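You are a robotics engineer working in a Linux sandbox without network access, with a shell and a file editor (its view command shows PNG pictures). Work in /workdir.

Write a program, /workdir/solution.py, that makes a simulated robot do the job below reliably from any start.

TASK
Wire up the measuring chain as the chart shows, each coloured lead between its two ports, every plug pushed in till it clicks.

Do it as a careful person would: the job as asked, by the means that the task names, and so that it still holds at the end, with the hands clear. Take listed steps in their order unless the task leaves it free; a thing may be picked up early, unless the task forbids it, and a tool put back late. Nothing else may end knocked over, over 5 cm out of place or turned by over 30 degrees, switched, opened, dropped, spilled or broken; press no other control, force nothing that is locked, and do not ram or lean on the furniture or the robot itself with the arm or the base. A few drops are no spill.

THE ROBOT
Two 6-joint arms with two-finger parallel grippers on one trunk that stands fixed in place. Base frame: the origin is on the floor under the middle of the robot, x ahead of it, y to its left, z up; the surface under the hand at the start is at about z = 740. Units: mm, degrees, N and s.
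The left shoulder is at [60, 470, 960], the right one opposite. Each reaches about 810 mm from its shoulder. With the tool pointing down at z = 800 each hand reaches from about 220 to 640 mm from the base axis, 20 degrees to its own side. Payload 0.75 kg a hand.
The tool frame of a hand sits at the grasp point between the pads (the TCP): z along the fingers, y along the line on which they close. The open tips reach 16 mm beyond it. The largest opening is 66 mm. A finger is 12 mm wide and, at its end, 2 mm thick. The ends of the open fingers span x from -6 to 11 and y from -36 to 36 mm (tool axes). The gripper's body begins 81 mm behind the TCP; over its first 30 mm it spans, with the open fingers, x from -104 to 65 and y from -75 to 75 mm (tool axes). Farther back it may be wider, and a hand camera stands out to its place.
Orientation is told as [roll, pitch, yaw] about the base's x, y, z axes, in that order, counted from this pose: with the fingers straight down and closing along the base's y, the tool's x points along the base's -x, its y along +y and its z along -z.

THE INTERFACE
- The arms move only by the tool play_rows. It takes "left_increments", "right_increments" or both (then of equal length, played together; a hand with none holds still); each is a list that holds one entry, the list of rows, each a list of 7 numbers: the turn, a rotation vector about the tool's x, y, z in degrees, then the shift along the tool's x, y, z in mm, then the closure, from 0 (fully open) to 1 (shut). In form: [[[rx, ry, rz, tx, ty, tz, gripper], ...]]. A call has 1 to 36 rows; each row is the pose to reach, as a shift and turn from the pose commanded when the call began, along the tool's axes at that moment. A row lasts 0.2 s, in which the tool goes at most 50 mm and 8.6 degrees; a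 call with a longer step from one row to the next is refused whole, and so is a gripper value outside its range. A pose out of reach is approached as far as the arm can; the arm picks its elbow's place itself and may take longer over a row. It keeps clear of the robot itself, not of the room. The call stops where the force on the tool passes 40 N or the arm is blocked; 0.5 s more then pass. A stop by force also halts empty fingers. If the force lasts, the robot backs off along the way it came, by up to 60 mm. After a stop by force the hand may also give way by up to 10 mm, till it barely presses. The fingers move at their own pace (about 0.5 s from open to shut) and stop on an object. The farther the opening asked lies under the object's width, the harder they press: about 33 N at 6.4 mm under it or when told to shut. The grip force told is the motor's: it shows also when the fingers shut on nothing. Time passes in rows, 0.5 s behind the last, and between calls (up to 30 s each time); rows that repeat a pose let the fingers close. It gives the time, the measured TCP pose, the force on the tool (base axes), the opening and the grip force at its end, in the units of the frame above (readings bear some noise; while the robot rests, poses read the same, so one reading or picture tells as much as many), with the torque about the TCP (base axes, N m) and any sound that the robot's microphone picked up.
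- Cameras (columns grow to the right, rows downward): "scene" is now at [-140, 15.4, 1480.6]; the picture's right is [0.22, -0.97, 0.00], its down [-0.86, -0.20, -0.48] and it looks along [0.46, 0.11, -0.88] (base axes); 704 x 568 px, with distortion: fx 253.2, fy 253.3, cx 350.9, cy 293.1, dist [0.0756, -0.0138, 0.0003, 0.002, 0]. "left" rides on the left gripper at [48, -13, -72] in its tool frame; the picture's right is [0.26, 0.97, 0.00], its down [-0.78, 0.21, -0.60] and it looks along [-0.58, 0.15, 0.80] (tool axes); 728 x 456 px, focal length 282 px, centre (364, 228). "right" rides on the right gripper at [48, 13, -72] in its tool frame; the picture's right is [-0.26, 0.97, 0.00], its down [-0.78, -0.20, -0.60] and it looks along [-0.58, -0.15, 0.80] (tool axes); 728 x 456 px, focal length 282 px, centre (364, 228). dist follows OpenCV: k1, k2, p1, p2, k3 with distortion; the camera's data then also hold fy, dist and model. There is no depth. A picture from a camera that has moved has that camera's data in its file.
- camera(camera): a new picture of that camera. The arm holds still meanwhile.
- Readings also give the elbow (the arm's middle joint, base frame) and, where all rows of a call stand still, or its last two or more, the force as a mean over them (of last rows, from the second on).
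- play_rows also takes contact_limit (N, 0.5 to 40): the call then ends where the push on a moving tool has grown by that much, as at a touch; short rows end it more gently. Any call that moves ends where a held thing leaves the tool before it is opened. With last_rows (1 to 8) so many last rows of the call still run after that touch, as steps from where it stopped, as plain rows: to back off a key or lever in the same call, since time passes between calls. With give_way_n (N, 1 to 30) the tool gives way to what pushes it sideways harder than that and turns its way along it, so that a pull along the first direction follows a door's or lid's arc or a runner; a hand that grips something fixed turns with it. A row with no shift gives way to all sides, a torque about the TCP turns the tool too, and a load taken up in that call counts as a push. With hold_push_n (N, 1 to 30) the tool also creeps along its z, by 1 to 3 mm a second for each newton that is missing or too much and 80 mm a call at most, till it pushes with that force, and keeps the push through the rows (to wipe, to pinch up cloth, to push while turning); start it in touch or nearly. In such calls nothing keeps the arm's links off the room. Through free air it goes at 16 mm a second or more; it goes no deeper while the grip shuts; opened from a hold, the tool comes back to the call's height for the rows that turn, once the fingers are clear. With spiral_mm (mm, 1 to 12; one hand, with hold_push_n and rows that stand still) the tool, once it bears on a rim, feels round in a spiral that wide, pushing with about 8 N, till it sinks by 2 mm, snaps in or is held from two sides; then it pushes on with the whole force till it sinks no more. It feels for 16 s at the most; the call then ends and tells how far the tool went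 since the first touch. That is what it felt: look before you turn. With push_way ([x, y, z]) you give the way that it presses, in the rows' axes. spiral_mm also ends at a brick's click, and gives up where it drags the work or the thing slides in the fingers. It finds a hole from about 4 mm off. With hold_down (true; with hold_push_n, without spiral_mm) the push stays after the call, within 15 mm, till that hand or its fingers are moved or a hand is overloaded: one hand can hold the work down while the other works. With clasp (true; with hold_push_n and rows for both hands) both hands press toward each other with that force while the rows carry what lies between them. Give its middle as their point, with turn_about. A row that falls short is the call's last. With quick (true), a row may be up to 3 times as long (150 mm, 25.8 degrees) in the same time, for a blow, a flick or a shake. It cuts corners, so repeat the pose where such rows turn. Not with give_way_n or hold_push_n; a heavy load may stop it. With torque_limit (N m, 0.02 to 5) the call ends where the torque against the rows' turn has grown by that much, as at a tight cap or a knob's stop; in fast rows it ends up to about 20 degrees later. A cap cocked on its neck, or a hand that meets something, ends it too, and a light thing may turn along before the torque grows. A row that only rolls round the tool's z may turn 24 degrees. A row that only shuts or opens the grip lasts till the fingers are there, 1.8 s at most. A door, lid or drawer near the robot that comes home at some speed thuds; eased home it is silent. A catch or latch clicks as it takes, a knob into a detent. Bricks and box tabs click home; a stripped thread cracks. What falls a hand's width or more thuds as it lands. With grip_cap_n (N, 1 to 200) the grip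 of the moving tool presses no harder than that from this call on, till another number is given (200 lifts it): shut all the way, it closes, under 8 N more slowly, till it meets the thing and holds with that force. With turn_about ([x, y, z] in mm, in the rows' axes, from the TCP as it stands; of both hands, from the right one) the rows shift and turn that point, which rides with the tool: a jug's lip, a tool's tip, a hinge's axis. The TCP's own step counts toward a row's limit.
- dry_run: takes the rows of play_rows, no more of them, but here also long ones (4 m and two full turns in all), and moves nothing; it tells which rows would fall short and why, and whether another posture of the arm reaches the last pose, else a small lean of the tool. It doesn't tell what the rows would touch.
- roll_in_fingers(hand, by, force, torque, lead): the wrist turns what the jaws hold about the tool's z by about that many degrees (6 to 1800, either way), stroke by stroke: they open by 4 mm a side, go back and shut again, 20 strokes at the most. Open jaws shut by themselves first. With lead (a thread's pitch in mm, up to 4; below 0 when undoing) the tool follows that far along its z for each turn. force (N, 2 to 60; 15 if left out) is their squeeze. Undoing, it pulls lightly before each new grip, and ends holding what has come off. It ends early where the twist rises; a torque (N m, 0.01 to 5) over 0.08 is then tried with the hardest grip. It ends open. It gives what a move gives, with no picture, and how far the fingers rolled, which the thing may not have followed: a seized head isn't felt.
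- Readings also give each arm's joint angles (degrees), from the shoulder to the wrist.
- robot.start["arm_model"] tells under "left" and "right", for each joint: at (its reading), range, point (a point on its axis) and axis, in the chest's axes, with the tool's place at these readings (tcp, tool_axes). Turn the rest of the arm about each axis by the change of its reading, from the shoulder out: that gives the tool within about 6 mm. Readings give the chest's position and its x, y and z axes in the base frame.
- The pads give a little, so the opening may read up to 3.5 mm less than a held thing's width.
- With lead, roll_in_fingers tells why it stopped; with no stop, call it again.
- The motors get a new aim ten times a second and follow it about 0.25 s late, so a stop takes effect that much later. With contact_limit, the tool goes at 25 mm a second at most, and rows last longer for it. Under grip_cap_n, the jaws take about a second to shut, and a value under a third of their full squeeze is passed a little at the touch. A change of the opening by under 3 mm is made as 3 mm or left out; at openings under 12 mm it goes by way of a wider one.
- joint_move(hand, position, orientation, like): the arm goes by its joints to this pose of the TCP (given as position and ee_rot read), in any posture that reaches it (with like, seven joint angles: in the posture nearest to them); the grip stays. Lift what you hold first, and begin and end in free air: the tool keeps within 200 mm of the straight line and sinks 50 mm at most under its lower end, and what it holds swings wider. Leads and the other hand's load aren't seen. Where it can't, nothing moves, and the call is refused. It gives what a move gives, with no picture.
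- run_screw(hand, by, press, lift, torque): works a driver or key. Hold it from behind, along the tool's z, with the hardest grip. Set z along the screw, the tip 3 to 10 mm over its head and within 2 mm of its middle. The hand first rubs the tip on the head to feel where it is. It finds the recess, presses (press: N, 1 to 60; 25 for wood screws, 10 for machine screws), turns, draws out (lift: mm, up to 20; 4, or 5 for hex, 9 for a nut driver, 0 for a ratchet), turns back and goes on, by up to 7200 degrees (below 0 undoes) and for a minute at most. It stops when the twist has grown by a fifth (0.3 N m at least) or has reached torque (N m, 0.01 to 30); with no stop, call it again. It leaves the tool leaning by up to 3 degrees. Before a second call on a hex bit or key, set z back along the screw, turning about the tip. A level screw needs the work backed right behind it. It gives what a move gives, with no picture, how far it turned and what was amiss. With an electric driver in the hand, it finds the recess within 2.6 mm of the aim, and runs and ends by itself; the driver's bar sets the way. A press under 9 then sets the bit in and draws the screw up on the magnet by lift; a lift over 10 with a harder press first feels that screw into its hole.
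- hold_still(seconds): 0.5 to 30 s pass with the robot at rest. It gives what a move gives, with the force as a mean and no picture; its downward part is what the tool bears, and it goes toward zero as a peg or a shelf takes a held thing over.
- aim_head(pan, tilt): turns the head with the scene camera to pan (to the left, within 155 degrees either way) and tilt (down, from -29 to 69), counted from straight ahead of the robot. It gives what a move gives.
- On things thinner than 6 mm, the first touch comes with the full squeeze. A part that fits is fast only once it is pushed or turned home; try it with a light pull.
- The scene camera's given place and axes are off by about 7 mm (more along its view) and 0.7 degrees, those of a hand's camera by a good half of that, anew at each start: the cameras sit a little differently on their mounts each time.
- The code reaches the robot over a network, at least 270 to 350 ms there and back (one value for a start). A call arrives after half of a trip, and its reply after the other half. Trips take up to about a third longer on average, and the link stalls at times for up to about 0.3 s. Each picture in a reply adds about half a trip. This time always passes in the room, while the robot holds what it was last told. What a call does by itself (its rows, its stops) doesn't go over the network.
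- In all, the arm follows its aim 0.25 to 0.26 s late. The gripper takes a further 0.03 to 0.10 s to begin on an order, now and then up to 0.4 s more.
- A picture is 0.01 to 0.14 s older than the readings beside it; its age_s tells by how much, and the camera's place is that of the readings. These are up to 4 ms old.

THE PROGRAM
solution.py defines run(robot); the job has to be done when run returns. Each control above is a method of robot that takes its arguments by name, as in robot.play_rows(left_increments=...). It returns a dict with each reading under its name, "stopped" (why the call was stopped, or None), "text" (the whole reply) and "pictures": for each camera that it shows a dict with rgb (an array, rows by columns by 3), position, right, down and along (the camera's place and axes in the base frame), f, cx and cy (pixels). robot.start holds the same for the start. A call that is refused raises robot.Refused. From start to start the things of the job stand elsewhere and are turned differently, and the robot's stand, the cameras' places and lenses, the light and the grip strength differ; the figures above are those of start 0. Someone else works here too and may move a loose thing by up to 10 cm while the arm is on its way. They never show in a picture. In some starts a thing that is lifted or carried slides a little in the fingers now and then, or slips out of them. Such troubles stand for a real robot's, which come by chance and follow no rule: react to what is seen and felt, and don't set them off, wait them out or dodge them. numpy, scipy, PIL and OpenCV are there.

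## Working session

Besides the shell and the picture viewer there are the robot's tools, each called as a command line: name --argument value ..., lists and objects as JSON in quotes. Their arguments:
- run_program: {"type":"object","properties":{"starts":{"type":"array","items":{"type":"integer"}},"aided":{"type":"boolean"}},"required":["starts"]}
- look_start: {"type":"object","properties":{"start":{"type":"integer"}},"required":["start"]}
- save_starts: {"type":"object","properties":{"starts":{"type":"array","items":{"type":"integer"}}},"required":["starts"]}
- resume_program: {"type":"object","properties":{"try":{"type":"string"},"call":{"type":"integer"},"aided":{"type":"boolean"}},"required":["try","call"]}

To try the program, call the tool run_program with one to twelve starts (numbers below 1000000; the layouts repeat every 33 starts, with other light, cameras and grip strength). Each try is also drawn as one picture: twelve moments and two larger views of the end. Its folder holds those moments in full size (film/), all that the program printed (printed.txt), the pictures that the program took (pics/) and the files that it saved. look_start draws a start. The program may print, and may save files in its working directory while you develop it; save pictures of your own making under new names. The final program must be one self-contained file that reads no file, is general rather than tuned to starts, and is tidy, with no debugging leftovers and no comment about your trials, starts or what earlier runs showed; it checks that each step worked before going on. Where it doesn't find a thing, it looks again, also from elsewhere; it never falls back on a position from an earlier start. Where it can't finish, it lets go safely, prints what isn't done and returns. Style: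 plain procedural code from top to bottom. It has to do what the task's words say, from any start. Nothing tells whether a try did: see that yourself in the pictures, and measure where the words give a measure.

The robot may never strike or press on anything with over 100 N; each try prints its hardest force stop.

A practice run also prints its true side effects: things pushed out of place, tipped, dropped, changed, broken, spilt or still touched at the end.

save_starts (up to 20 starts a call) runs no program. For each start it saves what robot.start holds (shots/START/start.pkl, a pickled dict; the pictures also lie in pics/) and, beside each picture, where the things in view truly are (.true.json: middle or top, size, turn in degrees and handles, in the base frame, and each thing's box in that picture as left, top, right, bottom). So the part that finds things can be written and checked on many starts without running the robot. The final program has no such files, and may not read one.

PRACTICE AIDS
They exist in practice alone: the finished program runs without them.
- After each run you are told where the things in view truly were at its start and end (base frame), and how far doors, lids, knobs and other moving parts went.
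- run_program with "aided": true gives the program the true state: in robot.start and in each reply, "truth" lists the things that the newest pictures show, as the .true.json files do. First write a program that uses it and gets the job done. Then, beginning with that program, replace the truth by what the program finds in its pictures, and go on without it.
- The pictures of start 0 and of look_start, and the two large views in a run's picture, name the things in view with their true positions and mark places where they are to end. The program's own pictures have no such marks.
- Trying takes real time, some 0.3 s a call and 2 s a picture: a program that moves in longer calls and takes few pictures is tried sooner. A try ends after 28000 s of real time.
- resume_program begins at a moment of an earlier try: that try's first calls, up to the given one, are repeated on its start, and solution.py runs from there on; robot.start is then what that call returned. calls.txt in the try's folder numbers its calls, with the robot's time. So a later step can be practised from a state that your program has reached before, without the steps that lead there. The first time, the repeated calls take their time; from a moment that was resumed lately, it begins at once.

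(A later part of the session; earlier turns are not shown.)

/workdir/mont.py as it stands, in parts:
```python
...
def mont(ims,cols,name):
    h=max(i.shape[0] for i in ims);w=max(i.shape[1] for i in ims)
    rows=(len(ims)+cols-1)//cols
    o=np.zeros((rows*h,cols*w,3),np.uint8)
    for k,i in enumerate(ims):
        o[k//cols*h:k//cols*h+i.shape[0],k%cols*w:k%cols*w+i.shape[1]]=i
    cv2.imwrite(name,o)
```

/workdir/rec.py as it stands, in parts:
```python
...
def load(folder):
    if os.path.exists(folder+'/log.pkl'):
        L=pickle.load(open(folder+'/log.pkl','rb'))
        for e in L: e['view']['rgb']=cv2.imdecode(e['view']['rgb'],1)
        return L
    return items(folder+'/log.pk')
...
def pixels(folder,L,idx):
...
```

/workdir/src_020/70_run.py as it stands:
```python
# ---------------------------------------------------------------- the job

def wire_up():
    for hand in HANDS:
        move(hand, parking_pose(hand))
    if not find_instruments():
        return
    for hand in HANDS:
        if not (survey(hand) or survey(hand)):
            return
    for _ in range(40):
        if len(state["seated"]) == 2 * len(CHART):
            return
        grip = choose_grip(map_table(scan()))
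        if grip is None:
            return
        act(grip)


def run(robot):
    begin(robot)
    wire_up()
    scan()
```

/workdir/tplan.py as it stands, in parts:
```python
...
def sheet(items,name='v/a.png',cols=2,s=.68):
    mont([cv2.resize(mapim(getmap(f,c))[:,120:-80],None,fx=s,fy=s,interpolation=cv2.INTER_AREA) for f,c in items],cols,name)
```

```bash
cd /workdir && cat src/60_handle.py src/70_run.py; cat rec.py tplan.py
```

```text
# ---------------------------------------------------------------- taking, laying and plugging

def width(hand):
    return state["reply"][hand + "_width"]


def find_again(view, grip):
    """The grip's target in a view from close above it, or None if it is gone."""
    colour, target = grip["colour"], grip["target"]
    top = top_view(view, target[:2] - 60, (121, 121), grip["radius"])
    share = colour_share(top, colour)
    if grip["radius"] == CORD_RADIUS:
        along, aside = np.meshgrid(np.arange(-6.0, 7, 2), np.arange(-11.0, 12))
        points = target[:3] + np.dstack([along, aside, 0 * along]) @ turn(2, target[3]).T
        profile = np.convolve(sample(share, points[..., :2] - top["corner"]).mean(axis=1), [1, 2, 3, 3, 3, 2, 1], "same") / 15
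        best = np.argmax(profile - 0.015 * np.abs(aside[:, 0]))
        return np.array([*points[best, 3], *target[3:]]) if profile[best] > 0.5 else None
    for plug in [target] + [plug for _, plug in spot_plugs(top, share)]:
        plug, fit = fit_plug(view, colour, plug, lying(plug))
        askew = (plug[3] - target[3] + 180) % 360 - 180
        if fit > 0.65 and np.linalg.norm(plug[:2] - target[:2]) < 10 and abs(askew) < 25:
            return np.array([*plug[:3], target[3] + askew, plug[4]])
    return None


def close_on(hand, start, end, goal, point, tolerance):
    """Come in straight from start by way of end to the goal and shut the fingers there; tells whether the hand got there."""
    lag = run_in(hand, start, end, point, tolerance)
    if lag is None or play_joints(hand, np.linspace(pose_joints(hand, end), pose_joints(hand, goal), 5)[1:] + lag):
        return False
    state["goal"][hand] = goal
    return not set_grip(hand, 0)


def hold_of(hand, plug):
    """Place and heading in tool axes of a plug that the fingers have centred."""
    place, axes = true_pose(hand)
    return axes.T @ (plug[:3] - place) * [1, 0, 1], unit(axes.T @ heading(plug) * [1, 0, 1])


def take(grip):
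    """Grip a plug or a cord on the table; returns how it is held, or None."""
    hand = grip["hand"]
    pose = grip_pose(grip, grip["target"])
    height = next(h for h in (120, 90, 65, 45) if h == 45 or is_clear(hand, [raised(pose, h)], FULL_OPENING / 2, 8))
    travel(hand, raised(pose, height), closure=1 - grip["opening"] / FULL_OPENING, rest=0)
    if move(hand, raised(pose, 42), step=20, rest=3):
        return None
    target = grip["target"] if grip["port"] in state["doubtful"] else find_again(look(hand), grip)
    grip["unseen"] = target is None
    if target is None or not can_take(grip, target, 1):
        return None
    pose = grip_pose(grip, target)
    if not close_on(hand, raised(pose, 40), raised(pose, 17), pose, grip["point"], min(grip["opening"] / 2 - grip["radius"] - 1.2, 2.2)):
        return None
    grip["empty"] = width(hand) < 0.5
    least = 11.3 if grip["radius"] == BODY_RADIUS else 0.5
    return hold_of(hand, target) if least <= width(hand) < 2 * grip["radius"] + 1.5 else None


def let_go(hand, opening, back=0.0):
    """Open the fingers and lift the hand clear."""
    set_grip(hand, opening)
    pose = state["goal"][hand] = present_pose(hand)
    away = pose - [*from_row([back, 0, 0]) - from_row([0, 0, 0]), 0, 0, 0]
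    routes = [[raised(away, height / 2), raised(away, height)] for height in (120, 90, 60)]
    move(hand, *next((route for route in routes if is_clear(hand, route, opening, 3)), routes[-1]), step=20, rest=0)


def carry(hand, ends):
    """Take what the hand holds to the ends; tells whether it is still held there."""
    route = carry_route(hand, state["goal"][hand], ends)
    return route is not None and not move(hand, *route, step=22, rest=3) and width(hand) >= 0.5


def lay_down(hand, held):
    """Put a plug that cannot be plugged in from this grip back on the table in front of the row."""
    pose = present_pose(hand)
    ends = [tool_pose(from_row([x, to_row(pose[:3])[1], BODY_RADIUS + 6]), held[0], pose[3], pose[4], 0) for x in (-130, -105, -80)]
    for end in ends:
        if is_clear(hand, [pose, raised(end, 45), end], 26, 3):
            move(hand, raised(end, 45), end, step=15)
            return


def pin_depth(hand, held):
    place, axes = true_pose(hand)
    return to_row(place + axes @ (held[0] + PIN_END * held[1]))[0]


def relax(hand):
    play_joints(hand, np.linspace(aimed_joints(hand), read_joints(hand), 5)[1:], rest=1)
    state["goal"][hand] = present_pose(hand)


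def push_home(hand, place, held, roll, lag):
    """Twist the plug to and fro while pushing it in, harder by stages, and once more after its click; tells whether it clicked."""
    clicks, pin = state["clicks"], held[0] + PIN_END * held[1]
    free = [twist for twist in range(-7, 8) if is_clear(hand, [plugging_pose(place, held, roll + twist, SEATED_GAP)], 14, 1.5)] + [0]
    twists = np.clip(7 * np.sin(np.linspace(0, 2 * np.pi, 11)), min(free), max(free))
    push, before, sideways = 0.0, 4.0, np.zeros(3)
    for stage, force in enumerate((8, 13, 17, 20, 23, HARDEST_PUSH, HARDEST_PUSH)):
        last = state["clicks"] > clicks
        path = np.array([pose_joints(hand, plugging_pose(place + sideways, held, roll + twist, -6.0)) for twist in twists])
        leads = np.array([wind_up(hand, joints, pin) for joints in path[1:]])
        push = min(push + 2 if last else force, MOST_WIND_UP / np.abs(leads).max())
        friction = 0.35 * np.sign(np.diff(path, axis=0)) * (LAG_RISING - LAG_FALLING)
        forces = np.interp(range(10), (-1, 2), (before, push))
        before = 0.0 if play_joints(hand, path[1:] + lag + friction + forces[:, None] * leads, rest=1) else push
        tool, axes = true_pose(hand)
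        sideways -= 0.4 * (tool + axes @ pin - place) * [0, 1, 1]
        on_rim = stage == 1 and pin_depth(hand, held) < 3.5 and state["clicks"] == clicks
        if last or on_rim or width(hand) < 10:
            break
    relax(hand)
    return state["clicks"] > clicks


def is_caught(hand, held):
    """Whether the socket holds the plug against a light pull."""
    joints = read_joints(hand)
    lead = wind_up(hand, joints, held[0] + PIN_END * held[1])
    depth = pin_depth(hand, held)
    play_joints(hand, [joints - force * lead for force in (3, 6, 7)], rest=2)
    relax(hand)
    return width(hand) < 10 or pin_depth(hand, held) > max(depth - 3, 2.5)


def plug_in(grip, held):
    """Take a held plug to its port and push it home. Returns "seated", "doubtful" (in, but no click) or "failed"."""
    hand, port, roll = grip["hand"], grip["port"], grip["plugging roll"]
    if not carry(hand, looking_poses(hand, port, held, roll)):
        return "failed"
    for _ in range(3):
        view = look(hand)
        seen = refit_hold(view, held) if width(hand) > 10 else None
        if seen is None:
            break
        held = seen
        rings = [ring for ring in find_rings(view, PORTS[port], 17, 17, 3.0) if np.linalg.norm(ring - PORTS[port]) < 5]
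        place = from_row((rings + [PORTS[port]])[0])
        poses = [plugging_pose(place, held, roll, gap) for gap in (LOOK_GAP, 4.5, -3.0, SEATED_GAP)]
        if not is_clear(hand, poses, 14, 2):
            break
        lag = run_in(hand, poses[0], poses[1], held[0] + PIN_END * held[1], 1.2)
        if lag is not None and abs(width(hand) - view["opening"]) < 2:
            start, near, touching = (pose_joints(hand, pose) for pose in poses[:3])
            lead = wind_up(hand, touching, held[0] + PIN_END * held[1])
            play_joints(hand, [*np.linspace(near, touching, 4)[1:] + lag, touching + lag + 4 * lead], rest=0)
            if push_home(hand, place, held, roll, lag + np.sign(near - start) * (LAG_FALLING - LAG_RISING) / 2):
                return "seated"
            if is_caught(hand, held):
                return "doubtful"
        move(hand, plugging_pose(from_row(PORTS[port]), held, roll, LOOK_GAP), looking_poses(hand, port, held, roll)[1], step=10, rest=3)
    if width(hand) > 10:
        lay_down(hand, held)
    return "failed"


def press_again(port):
    """Take hold of a plug that may not be home in its port, and push it in."""
    grip = plan_pressing(port)
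    state["presses"].append(port)
    if grip is None:
        return
    hand = grip["hand"]
    held = take(grip)
    if held is not None:
        held = refit_hold(look(hand), held) or held
        if push_home(hand, from_row(PORTS[port]), held, grip["roll"], (LAG_RISING + LAG_FALLING) / 2):
            state["clicked"].add(port)
        if port in state["clicked"]:
            state["seated"].add(port)
            state["doubtful"].discard(port)
    elif grip.get("empty"):
        state["presses"] = [other for other in state["presses"] if other != port]
        state["clicked"].discard(port)
        state["doubtful"].discard(port)
    let_go(hand, grip["opening"], 30)


def act(grip):
    """Carry out a grip to its end and note the outcome."""
    hand, colour, port = grip["hand"], grip["colour"], grip["port"]
    held = take(grip)
    outcome = "failed"
    if held is not None and "end" in grip:
        if carry(hand, [raised(grip["end"], 12), grip["end"]]):
            outcome, state["meant"][colour] = "shifted", (grip["place"], port)
    elif held is not None:
        outcome = plug_in(grip, held)
    if outcome == "failed":
        state["failures"].append(grip)
    elif outcome == "seated":
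        state["seated"].add(port)
        state["clicked"].add(port)
    elif outcome == "doubtful":
        state["doubtful"].add(port)
    let_go(hand, max(grip["opening"], 2 * grip["radius"] + 10), 30 * (outcome in ("seated", "doubtful")))
    return outcome


# ---------------------------------------------------------------- the job

MOST_ROUNDS, MOST_PRESSES = 60, 4


def check_ports(views):
    """Doubt each plug that was home but is no longer seen in its port."""
    for colour, ports in LEAD_PORTS.items():
        for port in set(ports) & state["seated"]:
            if state["presses"].count(port) < MOST_PRESSES and seen_in_port(views, colour, port) < 0.5:
                state["seated"].discard(port)
                state["doubtful"].add(port)


def settle_doubts():
    """Press each doubtful plug again; one that never clicks is left where it is."""
    for port in sorted(state["doubtful"]):
        while port in state["doubtful"] and state["presses"].count(port) < MOST_PRESSES:
            press_again(port)
            for hand in HANDS:
                travel(hand, parking_pose(hand))
        if port in state["doubtful"]:
            state["doubtful"].discard(port)
            state["seated"].add(port)


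def wire_up():
    for hand in HANDS:
        move(hand, parking_pose(hand))
    if not find_instruments():
        print("The instruments were not found.")
        return
    for hand in HANDS:
        if not (survey(hand) or survey(hand)):
            print(f"The {hand} hand's camera could not make out the ports.")
            return
    idle = 0
    for _ in range(MOST_ROUNDS):
        views = scan((0, 30, -25, 55)[idle])
        check_ports(views)
        if state["doubtful"]:
            settle_doubts()
            continue
        if not any(open_ports(colour) for colour in CHART):
            return
        grip = choose_grip(map_table(views))
        idle = idle + 1 if grip is None else 0
        if idle > 3:
            return
        if grip is not None:
            act(grip)


def run(robot):
    begin(robot)
    wire_up()
    for hand in HANDS:
        set_grip(hand, FULL_OPENING)
        move(hand, parking_pose(hand), route=joint_path)
    missing = [(colour, port) for colour, ports in LEAD_PORTS.items() for port in ports if port not in state["clicked"]]
    for colour, port in missing:
        print(f"Not done: the {colour} lead is not clicked into the {list(BOXES)[port // 2]}'s {('input', 'output')[port % 2]}.")
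    if not missing:
        print("All ten plugs have clicked home.")
# development recorder: keeps every view (without pixels) with the calibration and the truth
import pickle,copy,cv2,numpy as np,time,glob,os
cv2.setNumThreads(1)
def snap(state): return copy.deepcopy({k:x for k,x in state.items() if k not in('robot','reply','sightings')})
def P(*a):
    with open('trace.txt','a') as f: print(*a,file=f)
def install(core,robot):
    np.set_printoptions(suppress=True,linewidth=190,precision=1)
    look=core['look'];state=core['state'];last={};f=open('log.pk','wb');g=open('moves.pk','wb')
    class R:
        Refused=robot.Refused;start=robot.start;n=0
        def __getattr__(s,k):
            def fn(**kw):
                r=getattr(robot,k)(**kw);R.n+=1
                if 'truth' in r: last['truth']=r['truth']
                if k not in('camera','dry_run'):
                    x=[l[:110] for l in r['text'].split('\n') if not l.startswith(('right_','left_','chest','head','time','left joints','right joints','stops so far'))]
                    if (x and x not in([''],['heard: snap'])) or k=='joint_move': P('   #',R.n,k,x)
                return r
            return fn
    def look2(c):
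        v=look(c);w={k:x for k,x in v.items() if k!='rgb'}
        pickle.dump(dict(view=w,call=R.n,tag=last.get('tag'),truth=last.get('truth'),reply={k:x for k,x in state['reply'].items() if k not in('pictures','truth')},state=snap(state)),f);f.flush()
        return v
    core['look']=look2
    play=core['play']
    def play2(hand,aims,*a,**k):
        r=play(hand,aims,*a,**k)
        pickle.dump(dict(hand=hand,call=R.n,tag=last.get('tag'),aim=core['inverse'](hand,*state['aim'][hand]),q=core['read_joints'](hand),goal=state['goal'][hand].copy(),stop=r,errors=state['errors'][hand].copy(),
            reply={k:x for k,x in state['reply'].items() if k.startswith(hand+'_') or k in('time','heard')}),g);g.flush()
        return r
    core['play']=play2
    return R(),last
def items(name):
    f=open(name,'rb');L=[]
    while True:
        try:L.append(pickle.load(f))
        except EOFError:return L
def load(folder):
    if os.path.exists(folder+'/log.pkl'):
        L=pickle.load(open(folder+'/log.pkl','rb'))
        for e in L: e['view']['rgb']=cv2.imdecode(e['view']['rgb'],1)
        return L
    return items(folder+'/log.pk')
def resume(core,robot,folder,call,base=None):
    e=[e for e in load('/workdir/runs/'+folder) if e['call']==call][0]
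    type(robot).n=base or call;st=core['state'];st.clear();st.update(e['state']);st.update(robot=robot,reply=e['reply'],sightings=[]);return e
def pixels(folder,L,idx):
    F=sorted((f for f in glob.glob(folder+'/pics/*.png') if not os.path.basename(f).startswith('000_')),key=lambda f:int(os.path.basename(f).split('_')[0]))
    F=F[len(F)-len(L):] if len(F)>len(L) else F
    out=[]
    for i in idx:
        v=dict(L[i]['view'])
        if 'rgb' not in v:
            assert v['camera'] in F[i],(F[i],v['camera']);v['rgb']=np.ascontiguousarray(cv2.imread(F[i])[...,::-1])
        out.append(v)
    return out
import rec,time,sys
from core import *
from mont import mont
np.set_printoptions(suppress=True,linewidth=190,precision=1)
def getmap(folder,call):
    L=rec.load('runs/'+folder);i=[k for k,e in enumerate(L) if e['call']==call][0]
    state.clear();state.update(L[i]['state']);state['reply']=L[i]['reply']
    return map_table(rec.pixels('runs/'+folder,L,range(i-5,i+1)))
def mapim(tb,g=None):
    im=np.full(MAP_SIZE[::-1]+(3,),60,np.float32);near=np.full(MAP_SIZE[::-1],np.inf)
    for v in tb['views']:
        t=top_view(v,tb['corner'],MAP_SIZE);b=t['distance']<near;near[b]=t['distance'][b];im[b]=t['image'][b][:,::-1]*90
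    im=np.clip(im,0,255).astype(np.uint8);P=lambda p:tuple(np.round(p[:2]-tb['corner']).astype(int).tolist())
    for c in tb['plugs']:
        for s,p in tb['plugs'][c]: cv2.circle(im,P(p[:3]+30*heading(p)),3,(255,0,255),-1)
    if g:
        cv2.circle(im,P(g['target']),16,(0,255,255),1)
        if 'end' in g: e=g['end'];cv2.arrowedLine(im,P(e),P(e[:3]+30*turn(2,e[3])[:,0]),(0,255,255),1)
    return im.transpose(1,0,2)[::-1,::-1].copy()
pl=lambda p:np.r_[to_row(p[:3])[:2],p[3]].round().astype(int)
def show(g): return g and (g['colour'],g['port'],g['hand'],'r%.0f'%g['radius'],str(pl(g['target'])),'turn',g['turned'],'lean',g['lean'],'roll',g['roll'],g.get('plugging roll'),'op %.0f cost %.1f'%(g['opening'],g['cost']),'end' in g and (g.get('trail'),str(pl(g['place']))))
if __name__=='__main__':
    ims=[]
    for a in sys.argv[1:]:
        f,c=a.split(':');tb=getmap(f,int(c));t=time.time();g=choose_grip(tb);print(a,show(g),round(time.time()-t,1));ims.append(mapim(tb,g))
    mont(ims,1,'v/a.png')
def sheet(items,name='v/a.png',cols=2,s=.68):
    mont([cv2.resize(mapim(getmap(f,c))[:,120:-80],None,fx=s,fy=s,interpolation=cv2.INTER_AREA) for f,c in items],cols,name)
```

```bash
cd /workdir && python3 tr.py 027_start3 027_start7 027_start6
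```

```text
== 027_start3
@70 y5 R P(-202,-153,103) l26 $0.6 p5 ok
@103 y2 L C(-197,21,187) l0 $5.3 54>(-200,175,-121) w0.0! FAIL
@124 y2 L C(-266,34,182) l20 $4.9 36>(-200,175,-121) UNSEEN w17.3! FAIL
@142 w10 R P(-48,-23,92) l20 r-7 $2.3 p4 ok
@174 w7 R P(-110,-81,60) l14 $0.8 p4 ok
@205 b9 R P(-168,84,77) l14 $1.2 p5 ok
@238 b6 R P(-183,-24,83) l14 $0.8 p4 ok
@268 y2 R C(-193,-32,199) l20 $4.7 36>(-180,75,-41) UNSEEN w17.6! FAIL
@285 y2 R C(-176,-26,212) t180 l0 $5.4 54>(-200,50,-81) w0.0! FAIL
@305 y2 R C(-159,-15,216) t180 l0 $5.6 72>(-180,50,-101) w0.0! FAIL
@325 y2 R C(-142,-5,213) t180 l20 $5.8 90>(-180,50,-101) w0.0! FAIL
@345 g8 L P(-42,312,88) t-25 l30 r-8 $4.5 >(-180,75,-1) sh
@368 g8 R P(-228,110,136) l20 $1.0 p4 ok
@399 g3 L P(-128,232,107) l32 $0.4 p3 ok
@429 r4 L P(-92,427,119) l14 $1.4 p4 ok
@459 r1 L P(-142,357,99) l32 $0.7 p4 ok
@490 y2 R C(-192,-32,200) l0 $5.8 36>(-180,50,-1) w0.0! FAIL
@511 y2 R C(-124,9,208) t180 l20 $6.1 108>(-180,50,-101) w0.0! FAIL
@531 y2 R C(-107,17,204) t180 l20 $6.4 126>(-160,50,-121) w0.0! FAIL
@551 y2 R C(-175,-23,212) l20 $6.6 54>(-160,100,39) w0.0! FAIL
@572 y2 R C(-194,-29,199) l40 $7.1 36>(-100,250,79) UNSEEN w17.3! FAIL
@589 y2 R C(-147,-3,212) t180 l0 $7.2 90>(-200,50,-81) w0.0! FAIL
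@609 y2 R C(-86,26,199) t180 l20 $7.7 144>(-200,25,-121) w1.4 #617left FAIL
@631 y2 R C(-122,13,207) t180 l0 $7.7 108>(-200,25,-101) w0.3! FAIL
@651 y2 L C(-157,-8,211) t40 l20 $8.5 72>(-200,75,-81) UNSEEN w30.8! FAIL
@668 y2 L C(-175,-18,207) t40 l40 $8.5 54>(-160,100,-121) UNSEEN w30.8! FAIL
@685 y2 R C(-191,-25,199) t180 l-20 $8.6 36>(-180,50,-61) w0.0! FAIL
@705 y2 L C(-105,18,205) t140 l20 $8.7 126>(-160,50,-121) w4.1 #712FORCE FAIL
@726 y2 R C(-198,45,183) l20 $4.6 36>(-160,125,-1) w0.0! FAIL
@747 y2 R C(-264,61,188) l20 $4.6 36>(-160,125,-1) UNSEEN w17.3! FAIL
@765 y2 L C(-182,47,187) l0 $5.1 54>(-200,125,-81) UNSEEN w17.3! FAIL
@782 y2 L C(-164,49,191) l0 $5.3 72>(-180,125,-101) UNSEEN w17.3! FAIL
@799 y2 L C(-145,52,191) l0 $5.6 90>(-180,125,-121) w0.0! FAIL
@822 y2 R C(-198,36,186) l0 $5.7 36>(-200,125,-1) w0.0! FAIL
@843 y2 R C(-180,38,190) t180 l20 $6.3 54>(-200,125,-101) w0.0! FAIL
@863 y2 L C(-120,52,194) t180 l20 $6.2 108>(-160,100,-121) w0.0! FAIL
@884 y2 R C(-162,41,193) t180 l20 $6.5 72>(-180,125,-101) w0.0! FAIL
@904 y2 L C(-145,44,193) t180 l20 $6.9 90>(-180,125,-121) w0.0! FAIL
@926 y2 L C(-120,51,193) l-20 $7.2 108>(-160,100,-121) UNSEEN w17.0! FAIL
@943 y2 L C(-181,36,189) t180 l20 $7.3 54>(-200,125,-101) w0.0! FAIL
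@965 y2 L C(-198,40,182) l0 $6.7 36>(-180,100,-1) w0.0! FAIL
@987 y2 L C(-234,53,162) t180 l0 $5.7 72>(-200,125,-121) UNSEEN w17.3! FAIL
@1004 y2 L C(-161,44,190) t180 l20 $7.5 72>(-180,125,-101) w0.0! FAIL
@1027 y2 L C(-202,38,183) t180 l20 $7.9 36>(-180,100,-1) w0.0! FAIL
@1050 y2 L C(-103,54,177) t180 l20 $7.6 126>(-160,100,-121) w0.0! FAIL
@1072 y2 R C(-143,48,189) t180 l20 $8.0 90>(-180,100,-121) w0.0! FAIL
@1092 y2 L C(-103,54,178) l-20 $8.5 126>(-160,100,-121) UNSEEN w17.8! FAIL
@1110 y2 R C(-177,41,190) l0 $8.3 54>(-180,100,-21) w0.0! FAIL
@1131 y2 L C(-120,52,190) t180 l40 $8.5 108>(-160,100,-121) w0.0! FAIL
@1153 y2 L C(-85,51,171) l-20 $8.8 144>(-180,100,-121) UNSEEN w17.0! FAIL
@1171 y2 L C(-162,43,190) t180 l40 $8.7 72>(-180,125,-101) w0.0! FAIL
@1193 y2 L C(-270,54,193) l20 $5.7 36>(-160,125,-1) UNSEEN w17.0! FAIL
@1210 y2 L C(-101,53,178) t180 l40 $9.8 126>(-160,100,-121) w0.0! FAIL
@1232 y2 L C(-143,48,190) t180 l40 $9.1 90>(-180,125,-121) w0.0! FAIL
@1254 y2 R C(-203,38,183) l40 $9.1 36>(-100,250,79) w0.0! FAIL
@1276 y2 L C(-219,45,144) t180 l20 $6.0 90>(-180,125,-121) UNSEEN w17.8! FAIL
@1293 y2 L C(-251,55,180) l20 $6.0 54>(-200,125,-121) UNSEEN w17.3! FAIL
@1311 y2 L C(-246,55,173) t180 l-20 $7.6 54>(-200,125,-121) UNSEEN w17.3! FAIL
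@1328 y2 L C(-269,53,189) l40 $6.9 36>(-200,125,-101) UNSEEN w17.6! FAIL
@1346 y2 R C(-247,55,176) l20 $8.7 54>(-180,125,59) UNSEEN w17.6! FAIL

== 027_start7
@70 y5 R P(-158,-161,102) l32 $0.9 p4 ok
@102 y2 L C(-266,31,180) l20 $4.7 36>(-200,100,60) UNSEEN w17.0! FAIL
@120 b9 R P(-94,2,94) l32 $1.0 p4 ok
@150 b6 R P(-160,-20,90) l32 $0.2 p3 ok
@178 y2 L C(-202,23,186) l20 $4.7 36>(-200,100,60) w0.3! FAIL
@200 y2 L C(-250,31,174) l20 $5.2 54>(-200,100,-120) UNSEEN w17.3! FAIL
@218 w10 R P(-65,-103,76) l20 r-7 $2.2 p4 ok
@250 w7 R P(-27,-187,351) l26 $0.5 p5 ok
@281 y2 L C(-233,29,160) l20 $5.4 72>(-200,100,-120) UNSEEN w17.6! FAIL
@299 r4 L P(-212,371,95) l32 $0.2 p4 ok
@329 r1 L P(-252,344,101) l20 r7 $1.8 p3 ok
@359 g8 L P(-43,292,83) l30 r-8 $3.6 >(-120,-25,0) #368left sh
@380 g8 R P(-67,16,333) l26 $3.5 UNSEEN w20.2! FAIL
@397 g8 R P(-67,16,332) l14 r7 $5.2 UNSEEN w19.5! FAIL
@414 g8 R P(-67,16,333) l38 r7 $6.4 UNSEEN w20.2! FAIL
@431 g8 R P(-67,33,340) l32 r7 $1.4 UNSEEN w22.1! FAIL
@448 g8 R P(-68,33,340) l20 r7 $2.7 UNSEEN w21.8! FAIL
@465 g8 L P(-67,33,340) l30 $4.4 >(-120,-25,0) UNSEEN w25.9! FAIL
@482 g8 R C(-152,132,410) l20 $4.6 36>(-120,-25,0) w4.2 sh
@505 g8 R P(-117,-38,341) l32 $0.6 p4 ok
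@536 g3 L C(-138,35,409) l0 $5.6 72>(-200,50,60) w3.5 sh
@558 g3 L P(-196,83,86) l26 $0.6 p3 ok
@587 y2 R C(-201,-31,194) l20 $4.8 36>(-200,175,80) w0.0! FAIL
@608 y2 L C(-184,-22,203) l0 $5.1 54>(-200,100,-80) w0.0! FAIL
@629 y2 L C(-162,-10,211) l0 $5.4 72>(-200,75,-100) w0.0! FAIL
@649 y2 L C(-145,0,212) l0 $5.8 90>(-200,75,-100) w5.8 #657left FAIL
@671 y2 L C(-199,-30,193) l0 $5.8 36>(-200,100,-60) w0.0! FAIL
@692 y2 R C(-180,-28,205) t180 l20 $6.3 54>(-200,75,-100) w0.0! FAIL
@712 y2 L C(-225,-38,228) l20 $7.1 36>(-200,75,-100) UNSEEN w10.9! FAIL
@729 y2 R C(-159,-12,208) t180 l20 $6.6 72>(-200,75,-100) w0.6 #738left sh
@750 y2 L C(-166,47,583) l20 $4.7 36>(-160,-25,-20) w0.0! FAIL
@770 y2 R C(-272,49,139) l40 $4.9 36>(-200,250,80) UNSEEN w17.6! FAIL
@787 y2 R C(-270,48,144) l20 $5.7 36>(-200,175,80) w3.2 sh
@809 y2 L C(-257,48,497) l20 $5.1 54>(-200,175,-120) w2.6 #818reach #819[] sh
@832 y2 R C(-272,97,131) l40 $4.8 36>(-200,250,80) UNSEEN w16.6! FAIL
@849 y2 L C(-252,64,131) t180 l-20 $6.1 72>(-200,150,-120) UNSEEN w17.0! FAIL
@866 y2 L C(-262,80,127) t180 l-20 $5.7 54>(-200,175,-120) UNSEEN w17.6! FAIL
@883 y2 L C(-250,65,141) l20 $6.5 72>(-200,150,-120) UNSEEN w17.6! FAIL
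@901 y2 L C(-229,59,206) l20 $6.6 90>(-200,125,-120) w0.0! FAIL
@923 y2 L C(-232,61,202) l40 $7.8 90>(-200,125,-120) UNSEEN w17.3! FAIL
@940 y2 R C(-263,77,131) l40 $6.7 54>(-180,250,80) UNSEEN w17.3! FAIL
@957 y2 L C(-211,64,169) l20 $7.8 108>(-200,125,-120) w0.3! FAIL
@980 y2 R C(-250,61,512) l20 $8.9 72>(-200,175,80) UNSEEN w17.0! FAIL
@997 y2 R C(-193,59,541) l0 $8.9 126>(-160,0,120) w0.0! FAIL
@1019 y2 R C(-217,61,529) l20 $10.0 108>(-200,0,120) w0.3! FAIL
@1042 y2 L C(-193,59,540) l20 $10.0 126>(-200,125,-120) w0.6 #1051FORCE FAIL
@1065 y2 R C(-178,70,559) l0 $10.0 144>(-160,0,120) w0.0! FAIL
@1087 y2 R C(-274,79,127) t40 l20 $7.9 36>(-200,175,80) w3.2 sh
@1109 y2 R C(-271,66,129) t40 l20 $6.9 36>(-200,175,80) w3.5 sh
@1131 y2 L C(-248,46,152) t180 l0 $6.9 72>(-200,150,-120) w1.9 sh
@1154 y2 L P(-273,137,211) l26 $0.8 p3 ok

== 027_start6
@70 r4 L P(-100,420,110) l20 $1.1 p3 ok
@100 r1 L P(-148,380,97) l32 $0.7 p3 ok
@130 b9 R P(-133,47,88) l32 $1.0 p5 ok
@160 b6 R P(-180,-45,77) l14 $0.8 p5 ok
@190 g8 L P(-49,246,104) t-25 l15 $3.4 >(-160,100,19) sh
@212 g8 R P(-223,118,107) l32 $1.0 p4 ok
@242 g3 L P(-180,227,102) l32 $0.7 p5 ok
@274 y5 R P(-180,-193,88) l26 $0.6 p4 ok
@305 y2 L C(-203,23,181) l0 $5.0 54>(-200,100,-101) w0.0! FAIL
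@326 y2 R C(-171,26,190) t180 l20 $5.8 90>(-180,100,-121) w0.0! FAIL
@347 w10 R P(-50,-60,97) l20 r-13 $2.9 p4 ok
@378 w7 R C(-59,-87,382) l0 $4.8 36>(-100,-50,39) w3.4 sh
@399 w7 R P(-91,-48,63) l14 $0.8 p7X caughtF NOFIT FAIL
@437 w7 R P(-51,-92,280) l14 r7 $1.6 p4 ok
@466 y2 R C(-200,16,184) l20 $5.7 36>(-160,100,-1) w3.7 sh
@490 y2 R C(-143,51,530) l0 $4.7 36>(-200,125,-1) w0.0! FAIL
@512 y2 R P(-175,32,163) l0 $3.6 >(-200,125,19) UNSEEN w25.8! FAIL
@529 y2 L P(-178,61,204) l20 $3.2 UNSEEN w20.1! FAIL
@546 y2 L P(-175,30,162) l0 $4.6 >(-200,125,-1) UNSEEN w25.8! FAIL
@564 y2 L P(-168,72,159) l14 r7 $4.2 UNSEEN w20.1! FAIL
@582 y2 R P(-167,13,168) l0 $3.6 >(-200,125,19) UNSEEN w25.8! FAIL
@600 y2 L C(-266,67,544) l20 $4.7 36>(-180,125,-21) w3.7 sh
@623 y2 R P(-171,86,128) l15 $3.7 >(-200,-50,-61) UNSEEN w25.8! FAIL
@640 y2 L P(-180,33,288) l20 $3.6 p4 ok
```

```bash
cd /workdir && python3 -c "
import tplan
tplan.sheet([('027_start3',70),('027_start3',103),('027_start7',70),('027_start7',102),('027_start6',274),('027_start6',305),('027_start3',268),('027_start3',726)])
"; ls runs/027_start3 runs/027_start3/film; cat mont.py
```

```text
runs/027_start3:
calls.txt
film
film.png
log.pk
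moves.pk
pics
printed.txt
solution.py
trace.txt

runs/027_start3/film:
00_0s.png
01_47s.png
02_141s.png
03_230s.png
04_477s.png
05_735s.png
06_1015s.png
07_1253s.png
08_1716s.png
09_2112s.png
10_2745s.png
11_2958s.png
import cv2,sys,numpy as np
def mont(ims,cols,name):
    h=max(i.shape[0] for i in ims);w=max(i.shape[1] for i in ims)
    rows=(len(ims)+cols-1)//cols
    o=np.zeros((rows*h,cols*w,3),np.uint8)
    for k,i in enumerate(ims):
        o[k//cols*h:k//cols*h+i.shape[0],k%cols*w:k%cols*w+i.shape[1]]=i
    cv2.imwrite(name,o)
```

View /workdir/v/a.png

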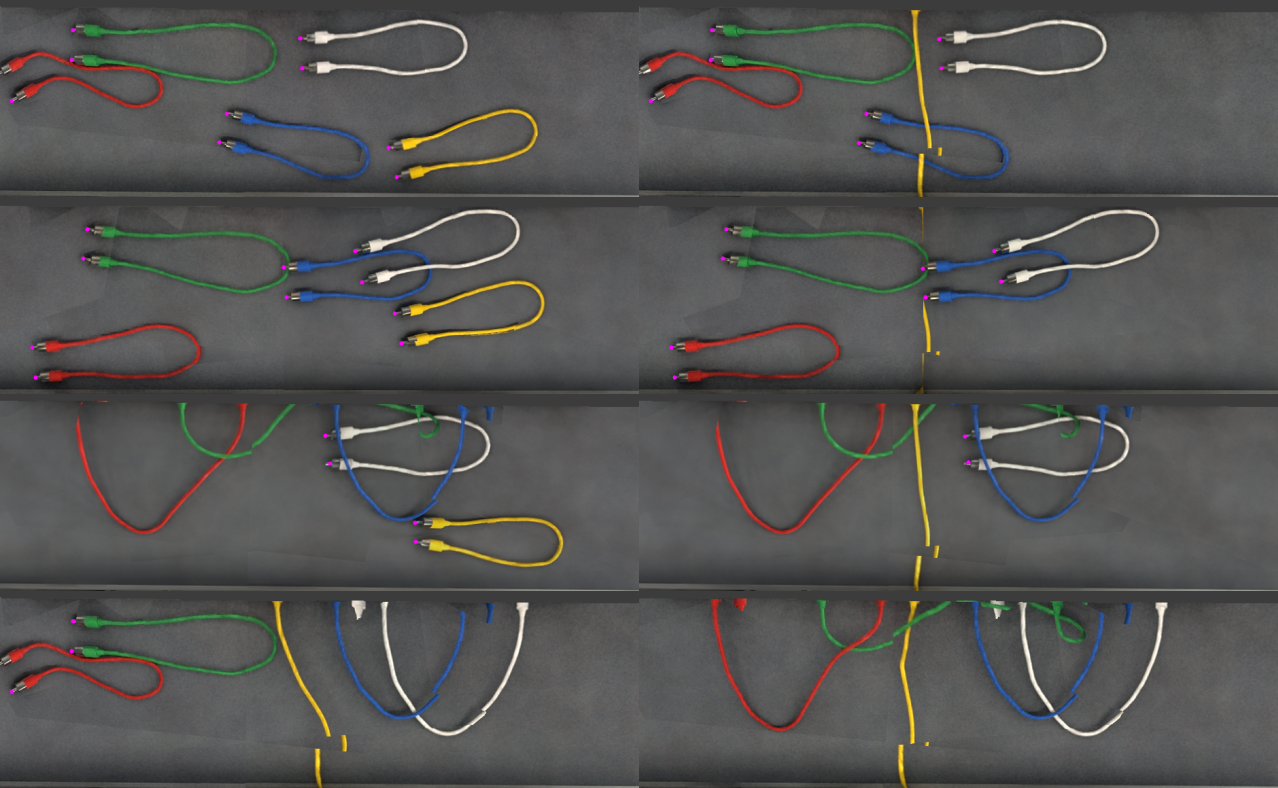

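View /workdir/runs/027_start3/film.png

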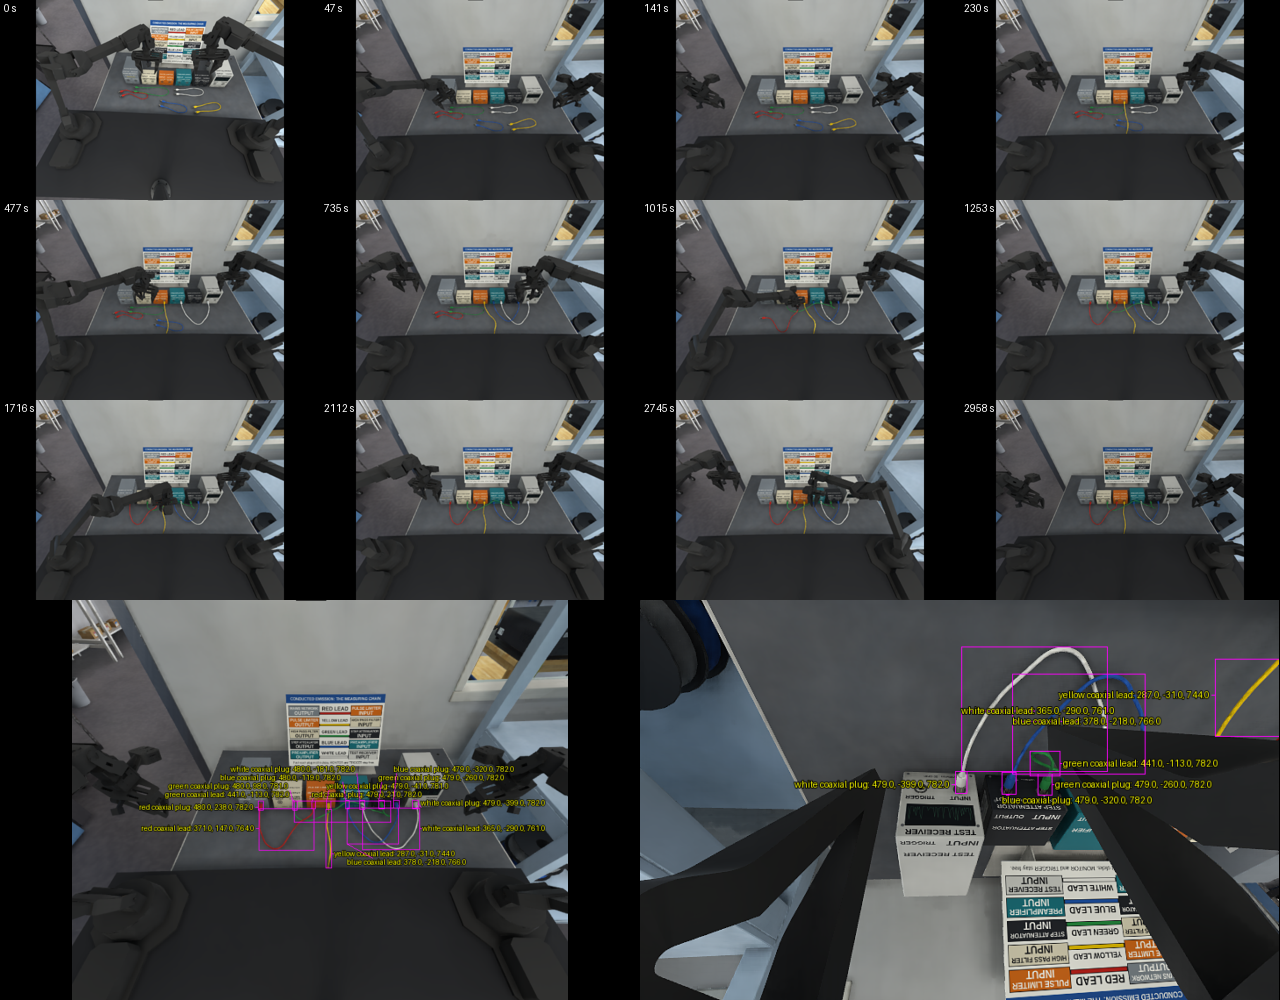

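```bash
cd /workdir && python3 -c "
import rec,cv2,numpy as np
from mont import mont
f='runs/027_start3';L=rec.load(f)
i=[k for k,e in enumerate(L) if e['call']==103][0]
V=rec.pixels(f,L,range(i-7,i+1))
mont([cv2.resize(v['rgb'][...,::-1],None,fx=.6,fy=.6,interpolation=cv2.INTER_AREA) for v in V],3,'v/a.png')
for e in L[i-8:i+3]:
    print(e['call'],e['view']['camera'],[(t['name'],t.get('middle') or t.get('top')) for t in e['truth'] if 'yellow' in t['name']])
"
```

```text
70 right [('yellow coaxial lead', None), ('yellow coaxial plug', None), ('yellow coaxial plug', None)]
73 right [('yellow coaxial lead', None), ('yellow coaxial plug', None), ('yellow coaxial plug', None)]
79 right [('yellow coaxial lead', None), ('yellow coaxial plug', None), ('yellow coaxial plug', None)]
93 right [('yellow coaxial lead', None), ('yellow coaxial plug', None), ('yellow coaxial plug', None)]
95 right [('yellow coaxial lead', None), ('yellow coaxial plug', None), ('yellow coaxial plug', None)]
97 right [('yellow coaxial lead', None), ('yellow coaxial plug', None), ('yellow coaxial plug', None)]
99 left [('yellow coaxial lead', None), ('yellow coaxial plug', None), ('yellow coaxial plug', None)]
101 left [('yellow coaxial lead', None), ('yellow coaxial plug', None), ('yellow coaxial plug', None)]
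103 left [('yellow coaxial lead', None), ('yellow coaxial plug', None), ('yellow coaxial plug', None)]
106 left [('yellow coaxial lead', None), ('yellow coaxial plug', None), ('yellow coaxial plug', None)]
114 left [('yellow coaxial lead', None), ('yellow coaxial plug', None), ('yellow coaxial plug', None)]
```

View /workdir/v/a.png

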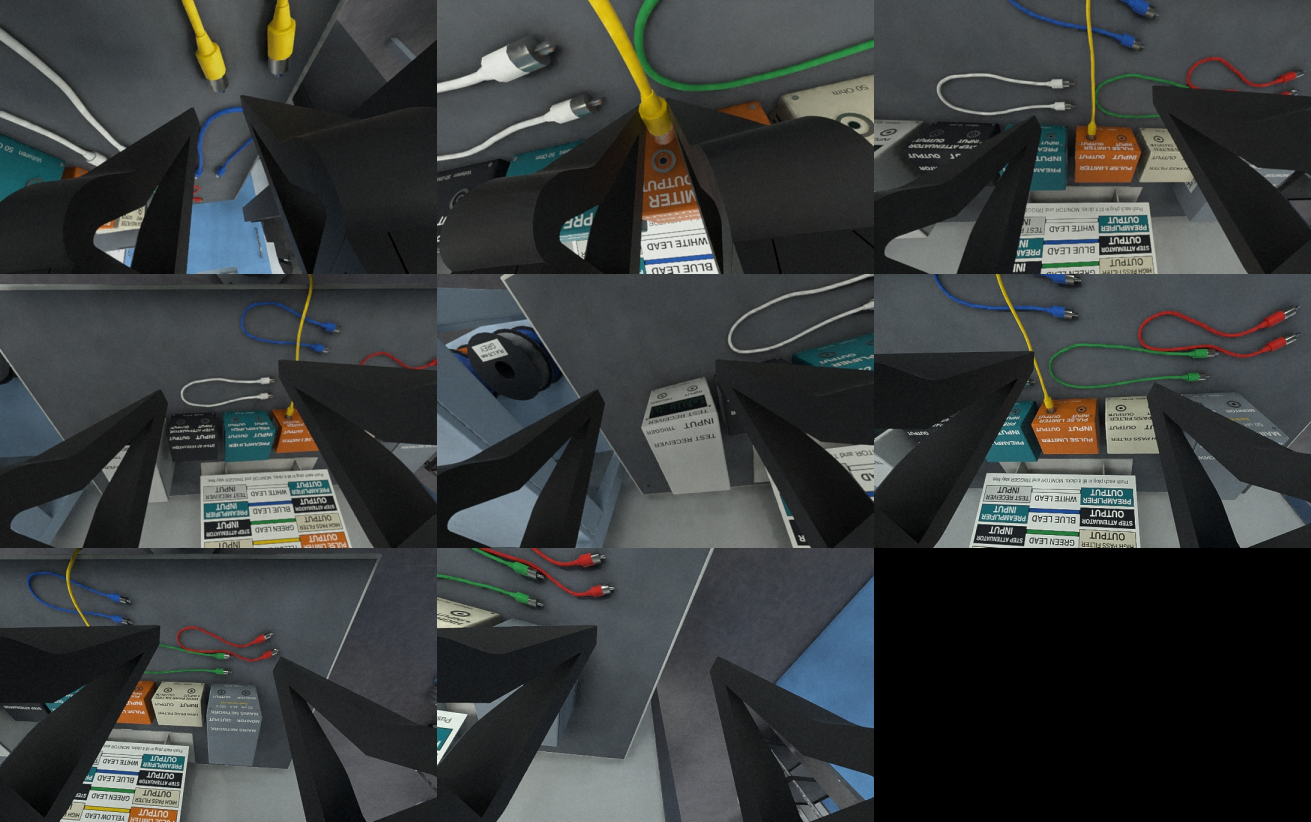

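```bash
cd /workdir && sed -n '/^@103/,/^@142/p' runs/027_start3/trace.txt | cut -c1-220; cat exp1.py; cat mock.py; python3 -c "
import rec
L=rec.load('runs/027_start3')
for e in L:
    if e['call'] in (103,114): print([t for t in e['truth'] if 'yellow' in t['name']])
" | cut -c1-1500
```

```text
@103 t=240 map 3.7s r[-91 427 119]1.9 r[-130  405  119]1.9 g[-41 312  87]1.9 g[-85 313  87]1.9 b[-168   84   76]1.9 b[-211   95   77]1.8 w[-91 -26  93]1.9 w[-47 -23  94]1.9
@ order {'red': 3.6, 'green': 3.3, 'blue': 2.0, 'white': 0.0}
GRIP 0.7s ('yellow', 2, 'left', 'r3', '[-197   21  187]', 'turn', 0, 'lean', 0, 'roll', 0, None, 'op 17 cost 5.3', (54, '[-200  175 -121]'))
  @106 again [ 0.6 -5.   0.   0.   0. ]
  @108 run_in [0.4 1.5 0.1] [-0.4  0.4  0.4 -0.3 -0.   0.1]
  @110 take 0.0 24.1 None
  -> failed [5]
@124 t=291 map 4.0s r[-92 427 119]1.9 r[-130  405  119]1.9 g[-85 313  88]1.9 g[-42 312  88]1.9 b[-168   85   77]1.9 b[-210   96   77]1.8 w[-48 -22  93]1.9 w[-92 -26  92]1.8
@ order {'red': 3.6, 'green': 3.3, 'blue': 2.0, 'white': 0.0}
GRIP 0.6s ('yellow', 2, 'left', 'r3', '[-266   34  182]', 'turn', 0, 'lean', 20, 'roll', 0, None, 'op 17 cost 4.9', (36, '[-200  175 -121]'))
  @128 again None
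  @128 take 17.3 0.0 None
  -> failed [5]
@142 t=333 map 3.4s r[-129  405  119]1.9 r[-92 427 119]1.9 g[-85 314  88]1.9 g[-41 312  88]1.9 b[-167   84   77]1.9 b[-210   96   77]1.8 w[-48 -23  92]1.9 w[-91 -26  93]1.8
import sys; sys.path.insert(0,'/workdir')
import core,rec,devrun
from core import *
def truth(last,hand,held):
    v=look(hand);p,a=true_pose(hand);c=p+a@held[0]
    T=min((t for t in last['truth'] if 'plug' in t['name']),key=lambda t:np.linalg.norm(np.array(t['centre'])-c))
    return '%s t%d'%(np.array(T['centre']).astype(int).tolist(),T['tilt'])
def experiment(robot,folder,callno,port,lean,roll):
    robot,last=rec.install(vars(core),robot);e=rec.resume(vars(core),robot,folder,callno);P=rec.P
    hand=e['view']['camera'];held=ideal_hold(grip_point(lean,0,24,BODY_RADIUS),lean)
    view=look(hand);held=refit_hold(view,held);held=(held[0],turn(1,1.4)@held[1]);pin=held[0]+PIN_END*held[1]
    P('hold',held[0],np.degrees(np.arctan2(held[1][2],-held[1][0])).round(1))
    rings=[r for r in find_rings(view,PORTS[port],17,17,3.) if np.linalg.norm(r-PORTS[port])<5];place=from_row((rings+[PORTS[port]])[0])
    pose=lambda gap,d=0:plugging_pose(place+d,held,roll,gap)
    lag=run_in(hand,pose(28),pose(4.5),pin,1.2);joints=pose_joints(hand,pose(-3));lead=wind_up(hand,joints,pin)
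    play_joints(hand,[*np.linspace(pose_joints(hand,pose(4.5)),joints,4)[1:]+lag,joints+lag+4*lead],rest=0)
    lag=lag+np.sign(joints-pose_joints(hand,pose(28)))*(LAG_FALLING-LAG_RISING)/2
    side=np.array([pose_joints(hand,pose(-3,d))-joints for d in turn(2,state['row'][2]).T[1:]])
    def rep(t):
        p,a=true_pose(hand);r=state['reply']
        P('  ',t,'pin',to_row(p+a@pin)-to_row(place),'F',np.array(r[hand+'_force']).round(),'T',(np.array(r[hand+'_wrist_torque'])*10).round(),'B'*bool(r['stopped']),state['clicks'],truth(last,hand,held))
    rep('touch');F0=4;centre=np.zeros(2)
    joints=pose_joints(hand,pose(-6))
    def sweep(F0,F,n=10):
        k=np.arange(1,n+1);R=7*np.sin(k*2*np.pi/n);Q=[pose_joints(hand,plugging_pose(place,held,roll+r,-6)) for r in R]
        D=np.sign(np.diff([joints]+Q,axis=0))*(LAG_RISING-LAG_FALLING)/2*.7
        play_joints(hand,[q+d+lag+np.interp(i,(0,3),(F0,F))*wind_up(hand,q,pin)+centre@side for i,q,d in zip(k,Q,D)],rest=1)
    for F in (8,11,14,16,18,20,22,24):
        sweep(F0,F);F0=0 if state['reply']['stopped'] else F;rep('T%d'%F)
        p,a=true_pose(hand);centre-=.4*(to_row(p+a@pin)-to_row(place))[1:]*[1,1]
        if state['clicks']>1:break
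    v=look(hand);h=refit_hold(v,held);P('      hold',h[0],np.degrees(np.arctan2(h[1][2],-h[1][0])).round(1))
import core,devrun,os,sys
from tplan import *
class Mock:
    class Refused(Exception):pass
    def __init__(s,pic,p_click=1.):
        s.pose={h:state['aim'][h] for h in HANDS};s.w={h:66. for h in HANDS};s.t=0;s.pic=pic;s.held=13.5;s.p=p_click;s.start=s.reply()
    def reply(s,**k):
        r=dict(time=s.t,text='',stopped=None,pictures={},**k)
        for h in HANDS:
            p,a=s.pose[h];r[h+'_position']=p.tolist();r[h+'_ee_rot']=Rotation.from_matrix(a@tool_axes(0,0)).as_euler('xyz',degrees=True).tolist();r[h+'_width']=s.w[h];r[h+'_gripper_force']=0;r[h+'_force']=[0,0,0]
        return r
    def play_rows(s,**k):
        h=[h for h in HANDS if h+'_increments' in k][0];R=np.array(k[h+'_increments'][0]);assert len(R)<=36
        last=np.zeros(7)
        for r in R:
            assert np.linalg.norm(r[3:6]-last[3:6])<50 and np.linalg.norm(to_rotvec(from_rotvec(last[:3]).T@from_rotvec(r[:3])))<8.6 and 0<=r[6]<=1;last=r
        p,a=s.pose[h];s.pose[h]=(p+a@r[3:6],a@from_rotvec(r[:3]));s.t+=.2*len(R)+.8;s.w[h]=max(66*(1-r[6]),s.held)
        return s.reply(**({'heard':'snap'} if to_row(s.pose[h][0])[0]>-10 and np.random.rand()<s.p else {}))
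    def camera(s,camera):
        r=s.reply();r['pictures']={camera:dict(rgb=s.pic['rgb'],f=282,cx=364,cy=228)};return r
if __name__=='__main__':
    tb=getmap('018_start0',70);os.makedirs('/tmp/m',exist_ok=True);os.chdir('/tmp/m');state.update(clicked=set(),presses=[],doubtful=set())
    fa,rh=core.find_again,core.refit_hold
    core.find_again=lambda v,g:(fa(v,g),g['target'])[1];core.refit_hold=lambda v,h:(rh(v,h),h)[1]
    m=Mock(tb['views'][0]);state['robot']=devrun.install(m)
    c='blue';plug=tb['plugs'][c][0][1];w=plugging_ways(9);cord=cord_of(tb,c,plug,270)
    for g,m.held,m.p in ((choose_grip(tb),13.5,1),(plan_plugging(tb,c,plug,9,w),13.5,0),(plan_shift(tb,c,plug,cord,9,w),13.5,0),(plan_shift(tb,c,None,cord,9,w),5,0),(plan_shift(tb,c,None,cord,9,w),0,0)):
        print(show(g));core.act(g);core.scan();print(m.t)
    lay_down('right',ideal_hold(g['point'],20))
    m.held,m.p=13.5,.3
    for p in range(1,11):
        state['doubtful']={p};state['seated']=set(range(1,11))-{p};g=plan_pressing(p);print(p,g and (g['hand'],g['lean'],g['roll']));core.settle_doubts()
    core.begin=lambda r:0;core.find_instruments=lambda:1;core.survey=lambda h:1;m.held=0;core.MOST_ROUNDS=3;core.run(m)
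[{'name': 'yellow coaxial lead', 'centre': [287.0, -45.0, 745.0], 'corners': [[457.0, -41.0, 783.0], [457.0, -41.0, 783.0], [178.0, -26.0, 633.0], [178.0, -26.0, 633.0]], 'top_z': 783.0}, {'name': 'yellow coaxial plug', 'centre': [173.0, -26.0, 610.0], 'size': [15.0, 15.0, 50.0], 'yaw': -67.0, 'tilt': 12, 'foot_top_z': [584.0, 637.0]}, {'name': 'yellow coaxial plug', 'centre': [479.0, -41.0, 783.0], 'size': [15.0, 15.0, 50.0], 'yaw': 126.0, 'tilt': 88, 'foot_top_z': [774.0, 792.0]}]
[{'name': 'yellow coaxial lead', 'centre': [287.0, -46.0, 745.0], 'corners': [[457.0, -41.0, 782.0], [457.0, -41.0, 782.0], [179.0, -27.0, 634.0], [179.0, -27.0, 634.0]], 'top_z': 783.0}, {'name': 'yellow coaxial plug', 'centre': [174.0, -26.0, 611.0], 'size': [15.0, 15.0, 50.0], 'yaw': -69.0, 'tilt': 12, 'foot_top_z': [585.0, 638.0]}, {'name': 'yellow coaxial plug', 'centre': [479.0, -41.0, 782.0], 'size': [15.0, 15.0, 50.0], 'yaw': 112.0, 'tilt': 89, 'foot_top_z': [774.0, 791.0]}]
```

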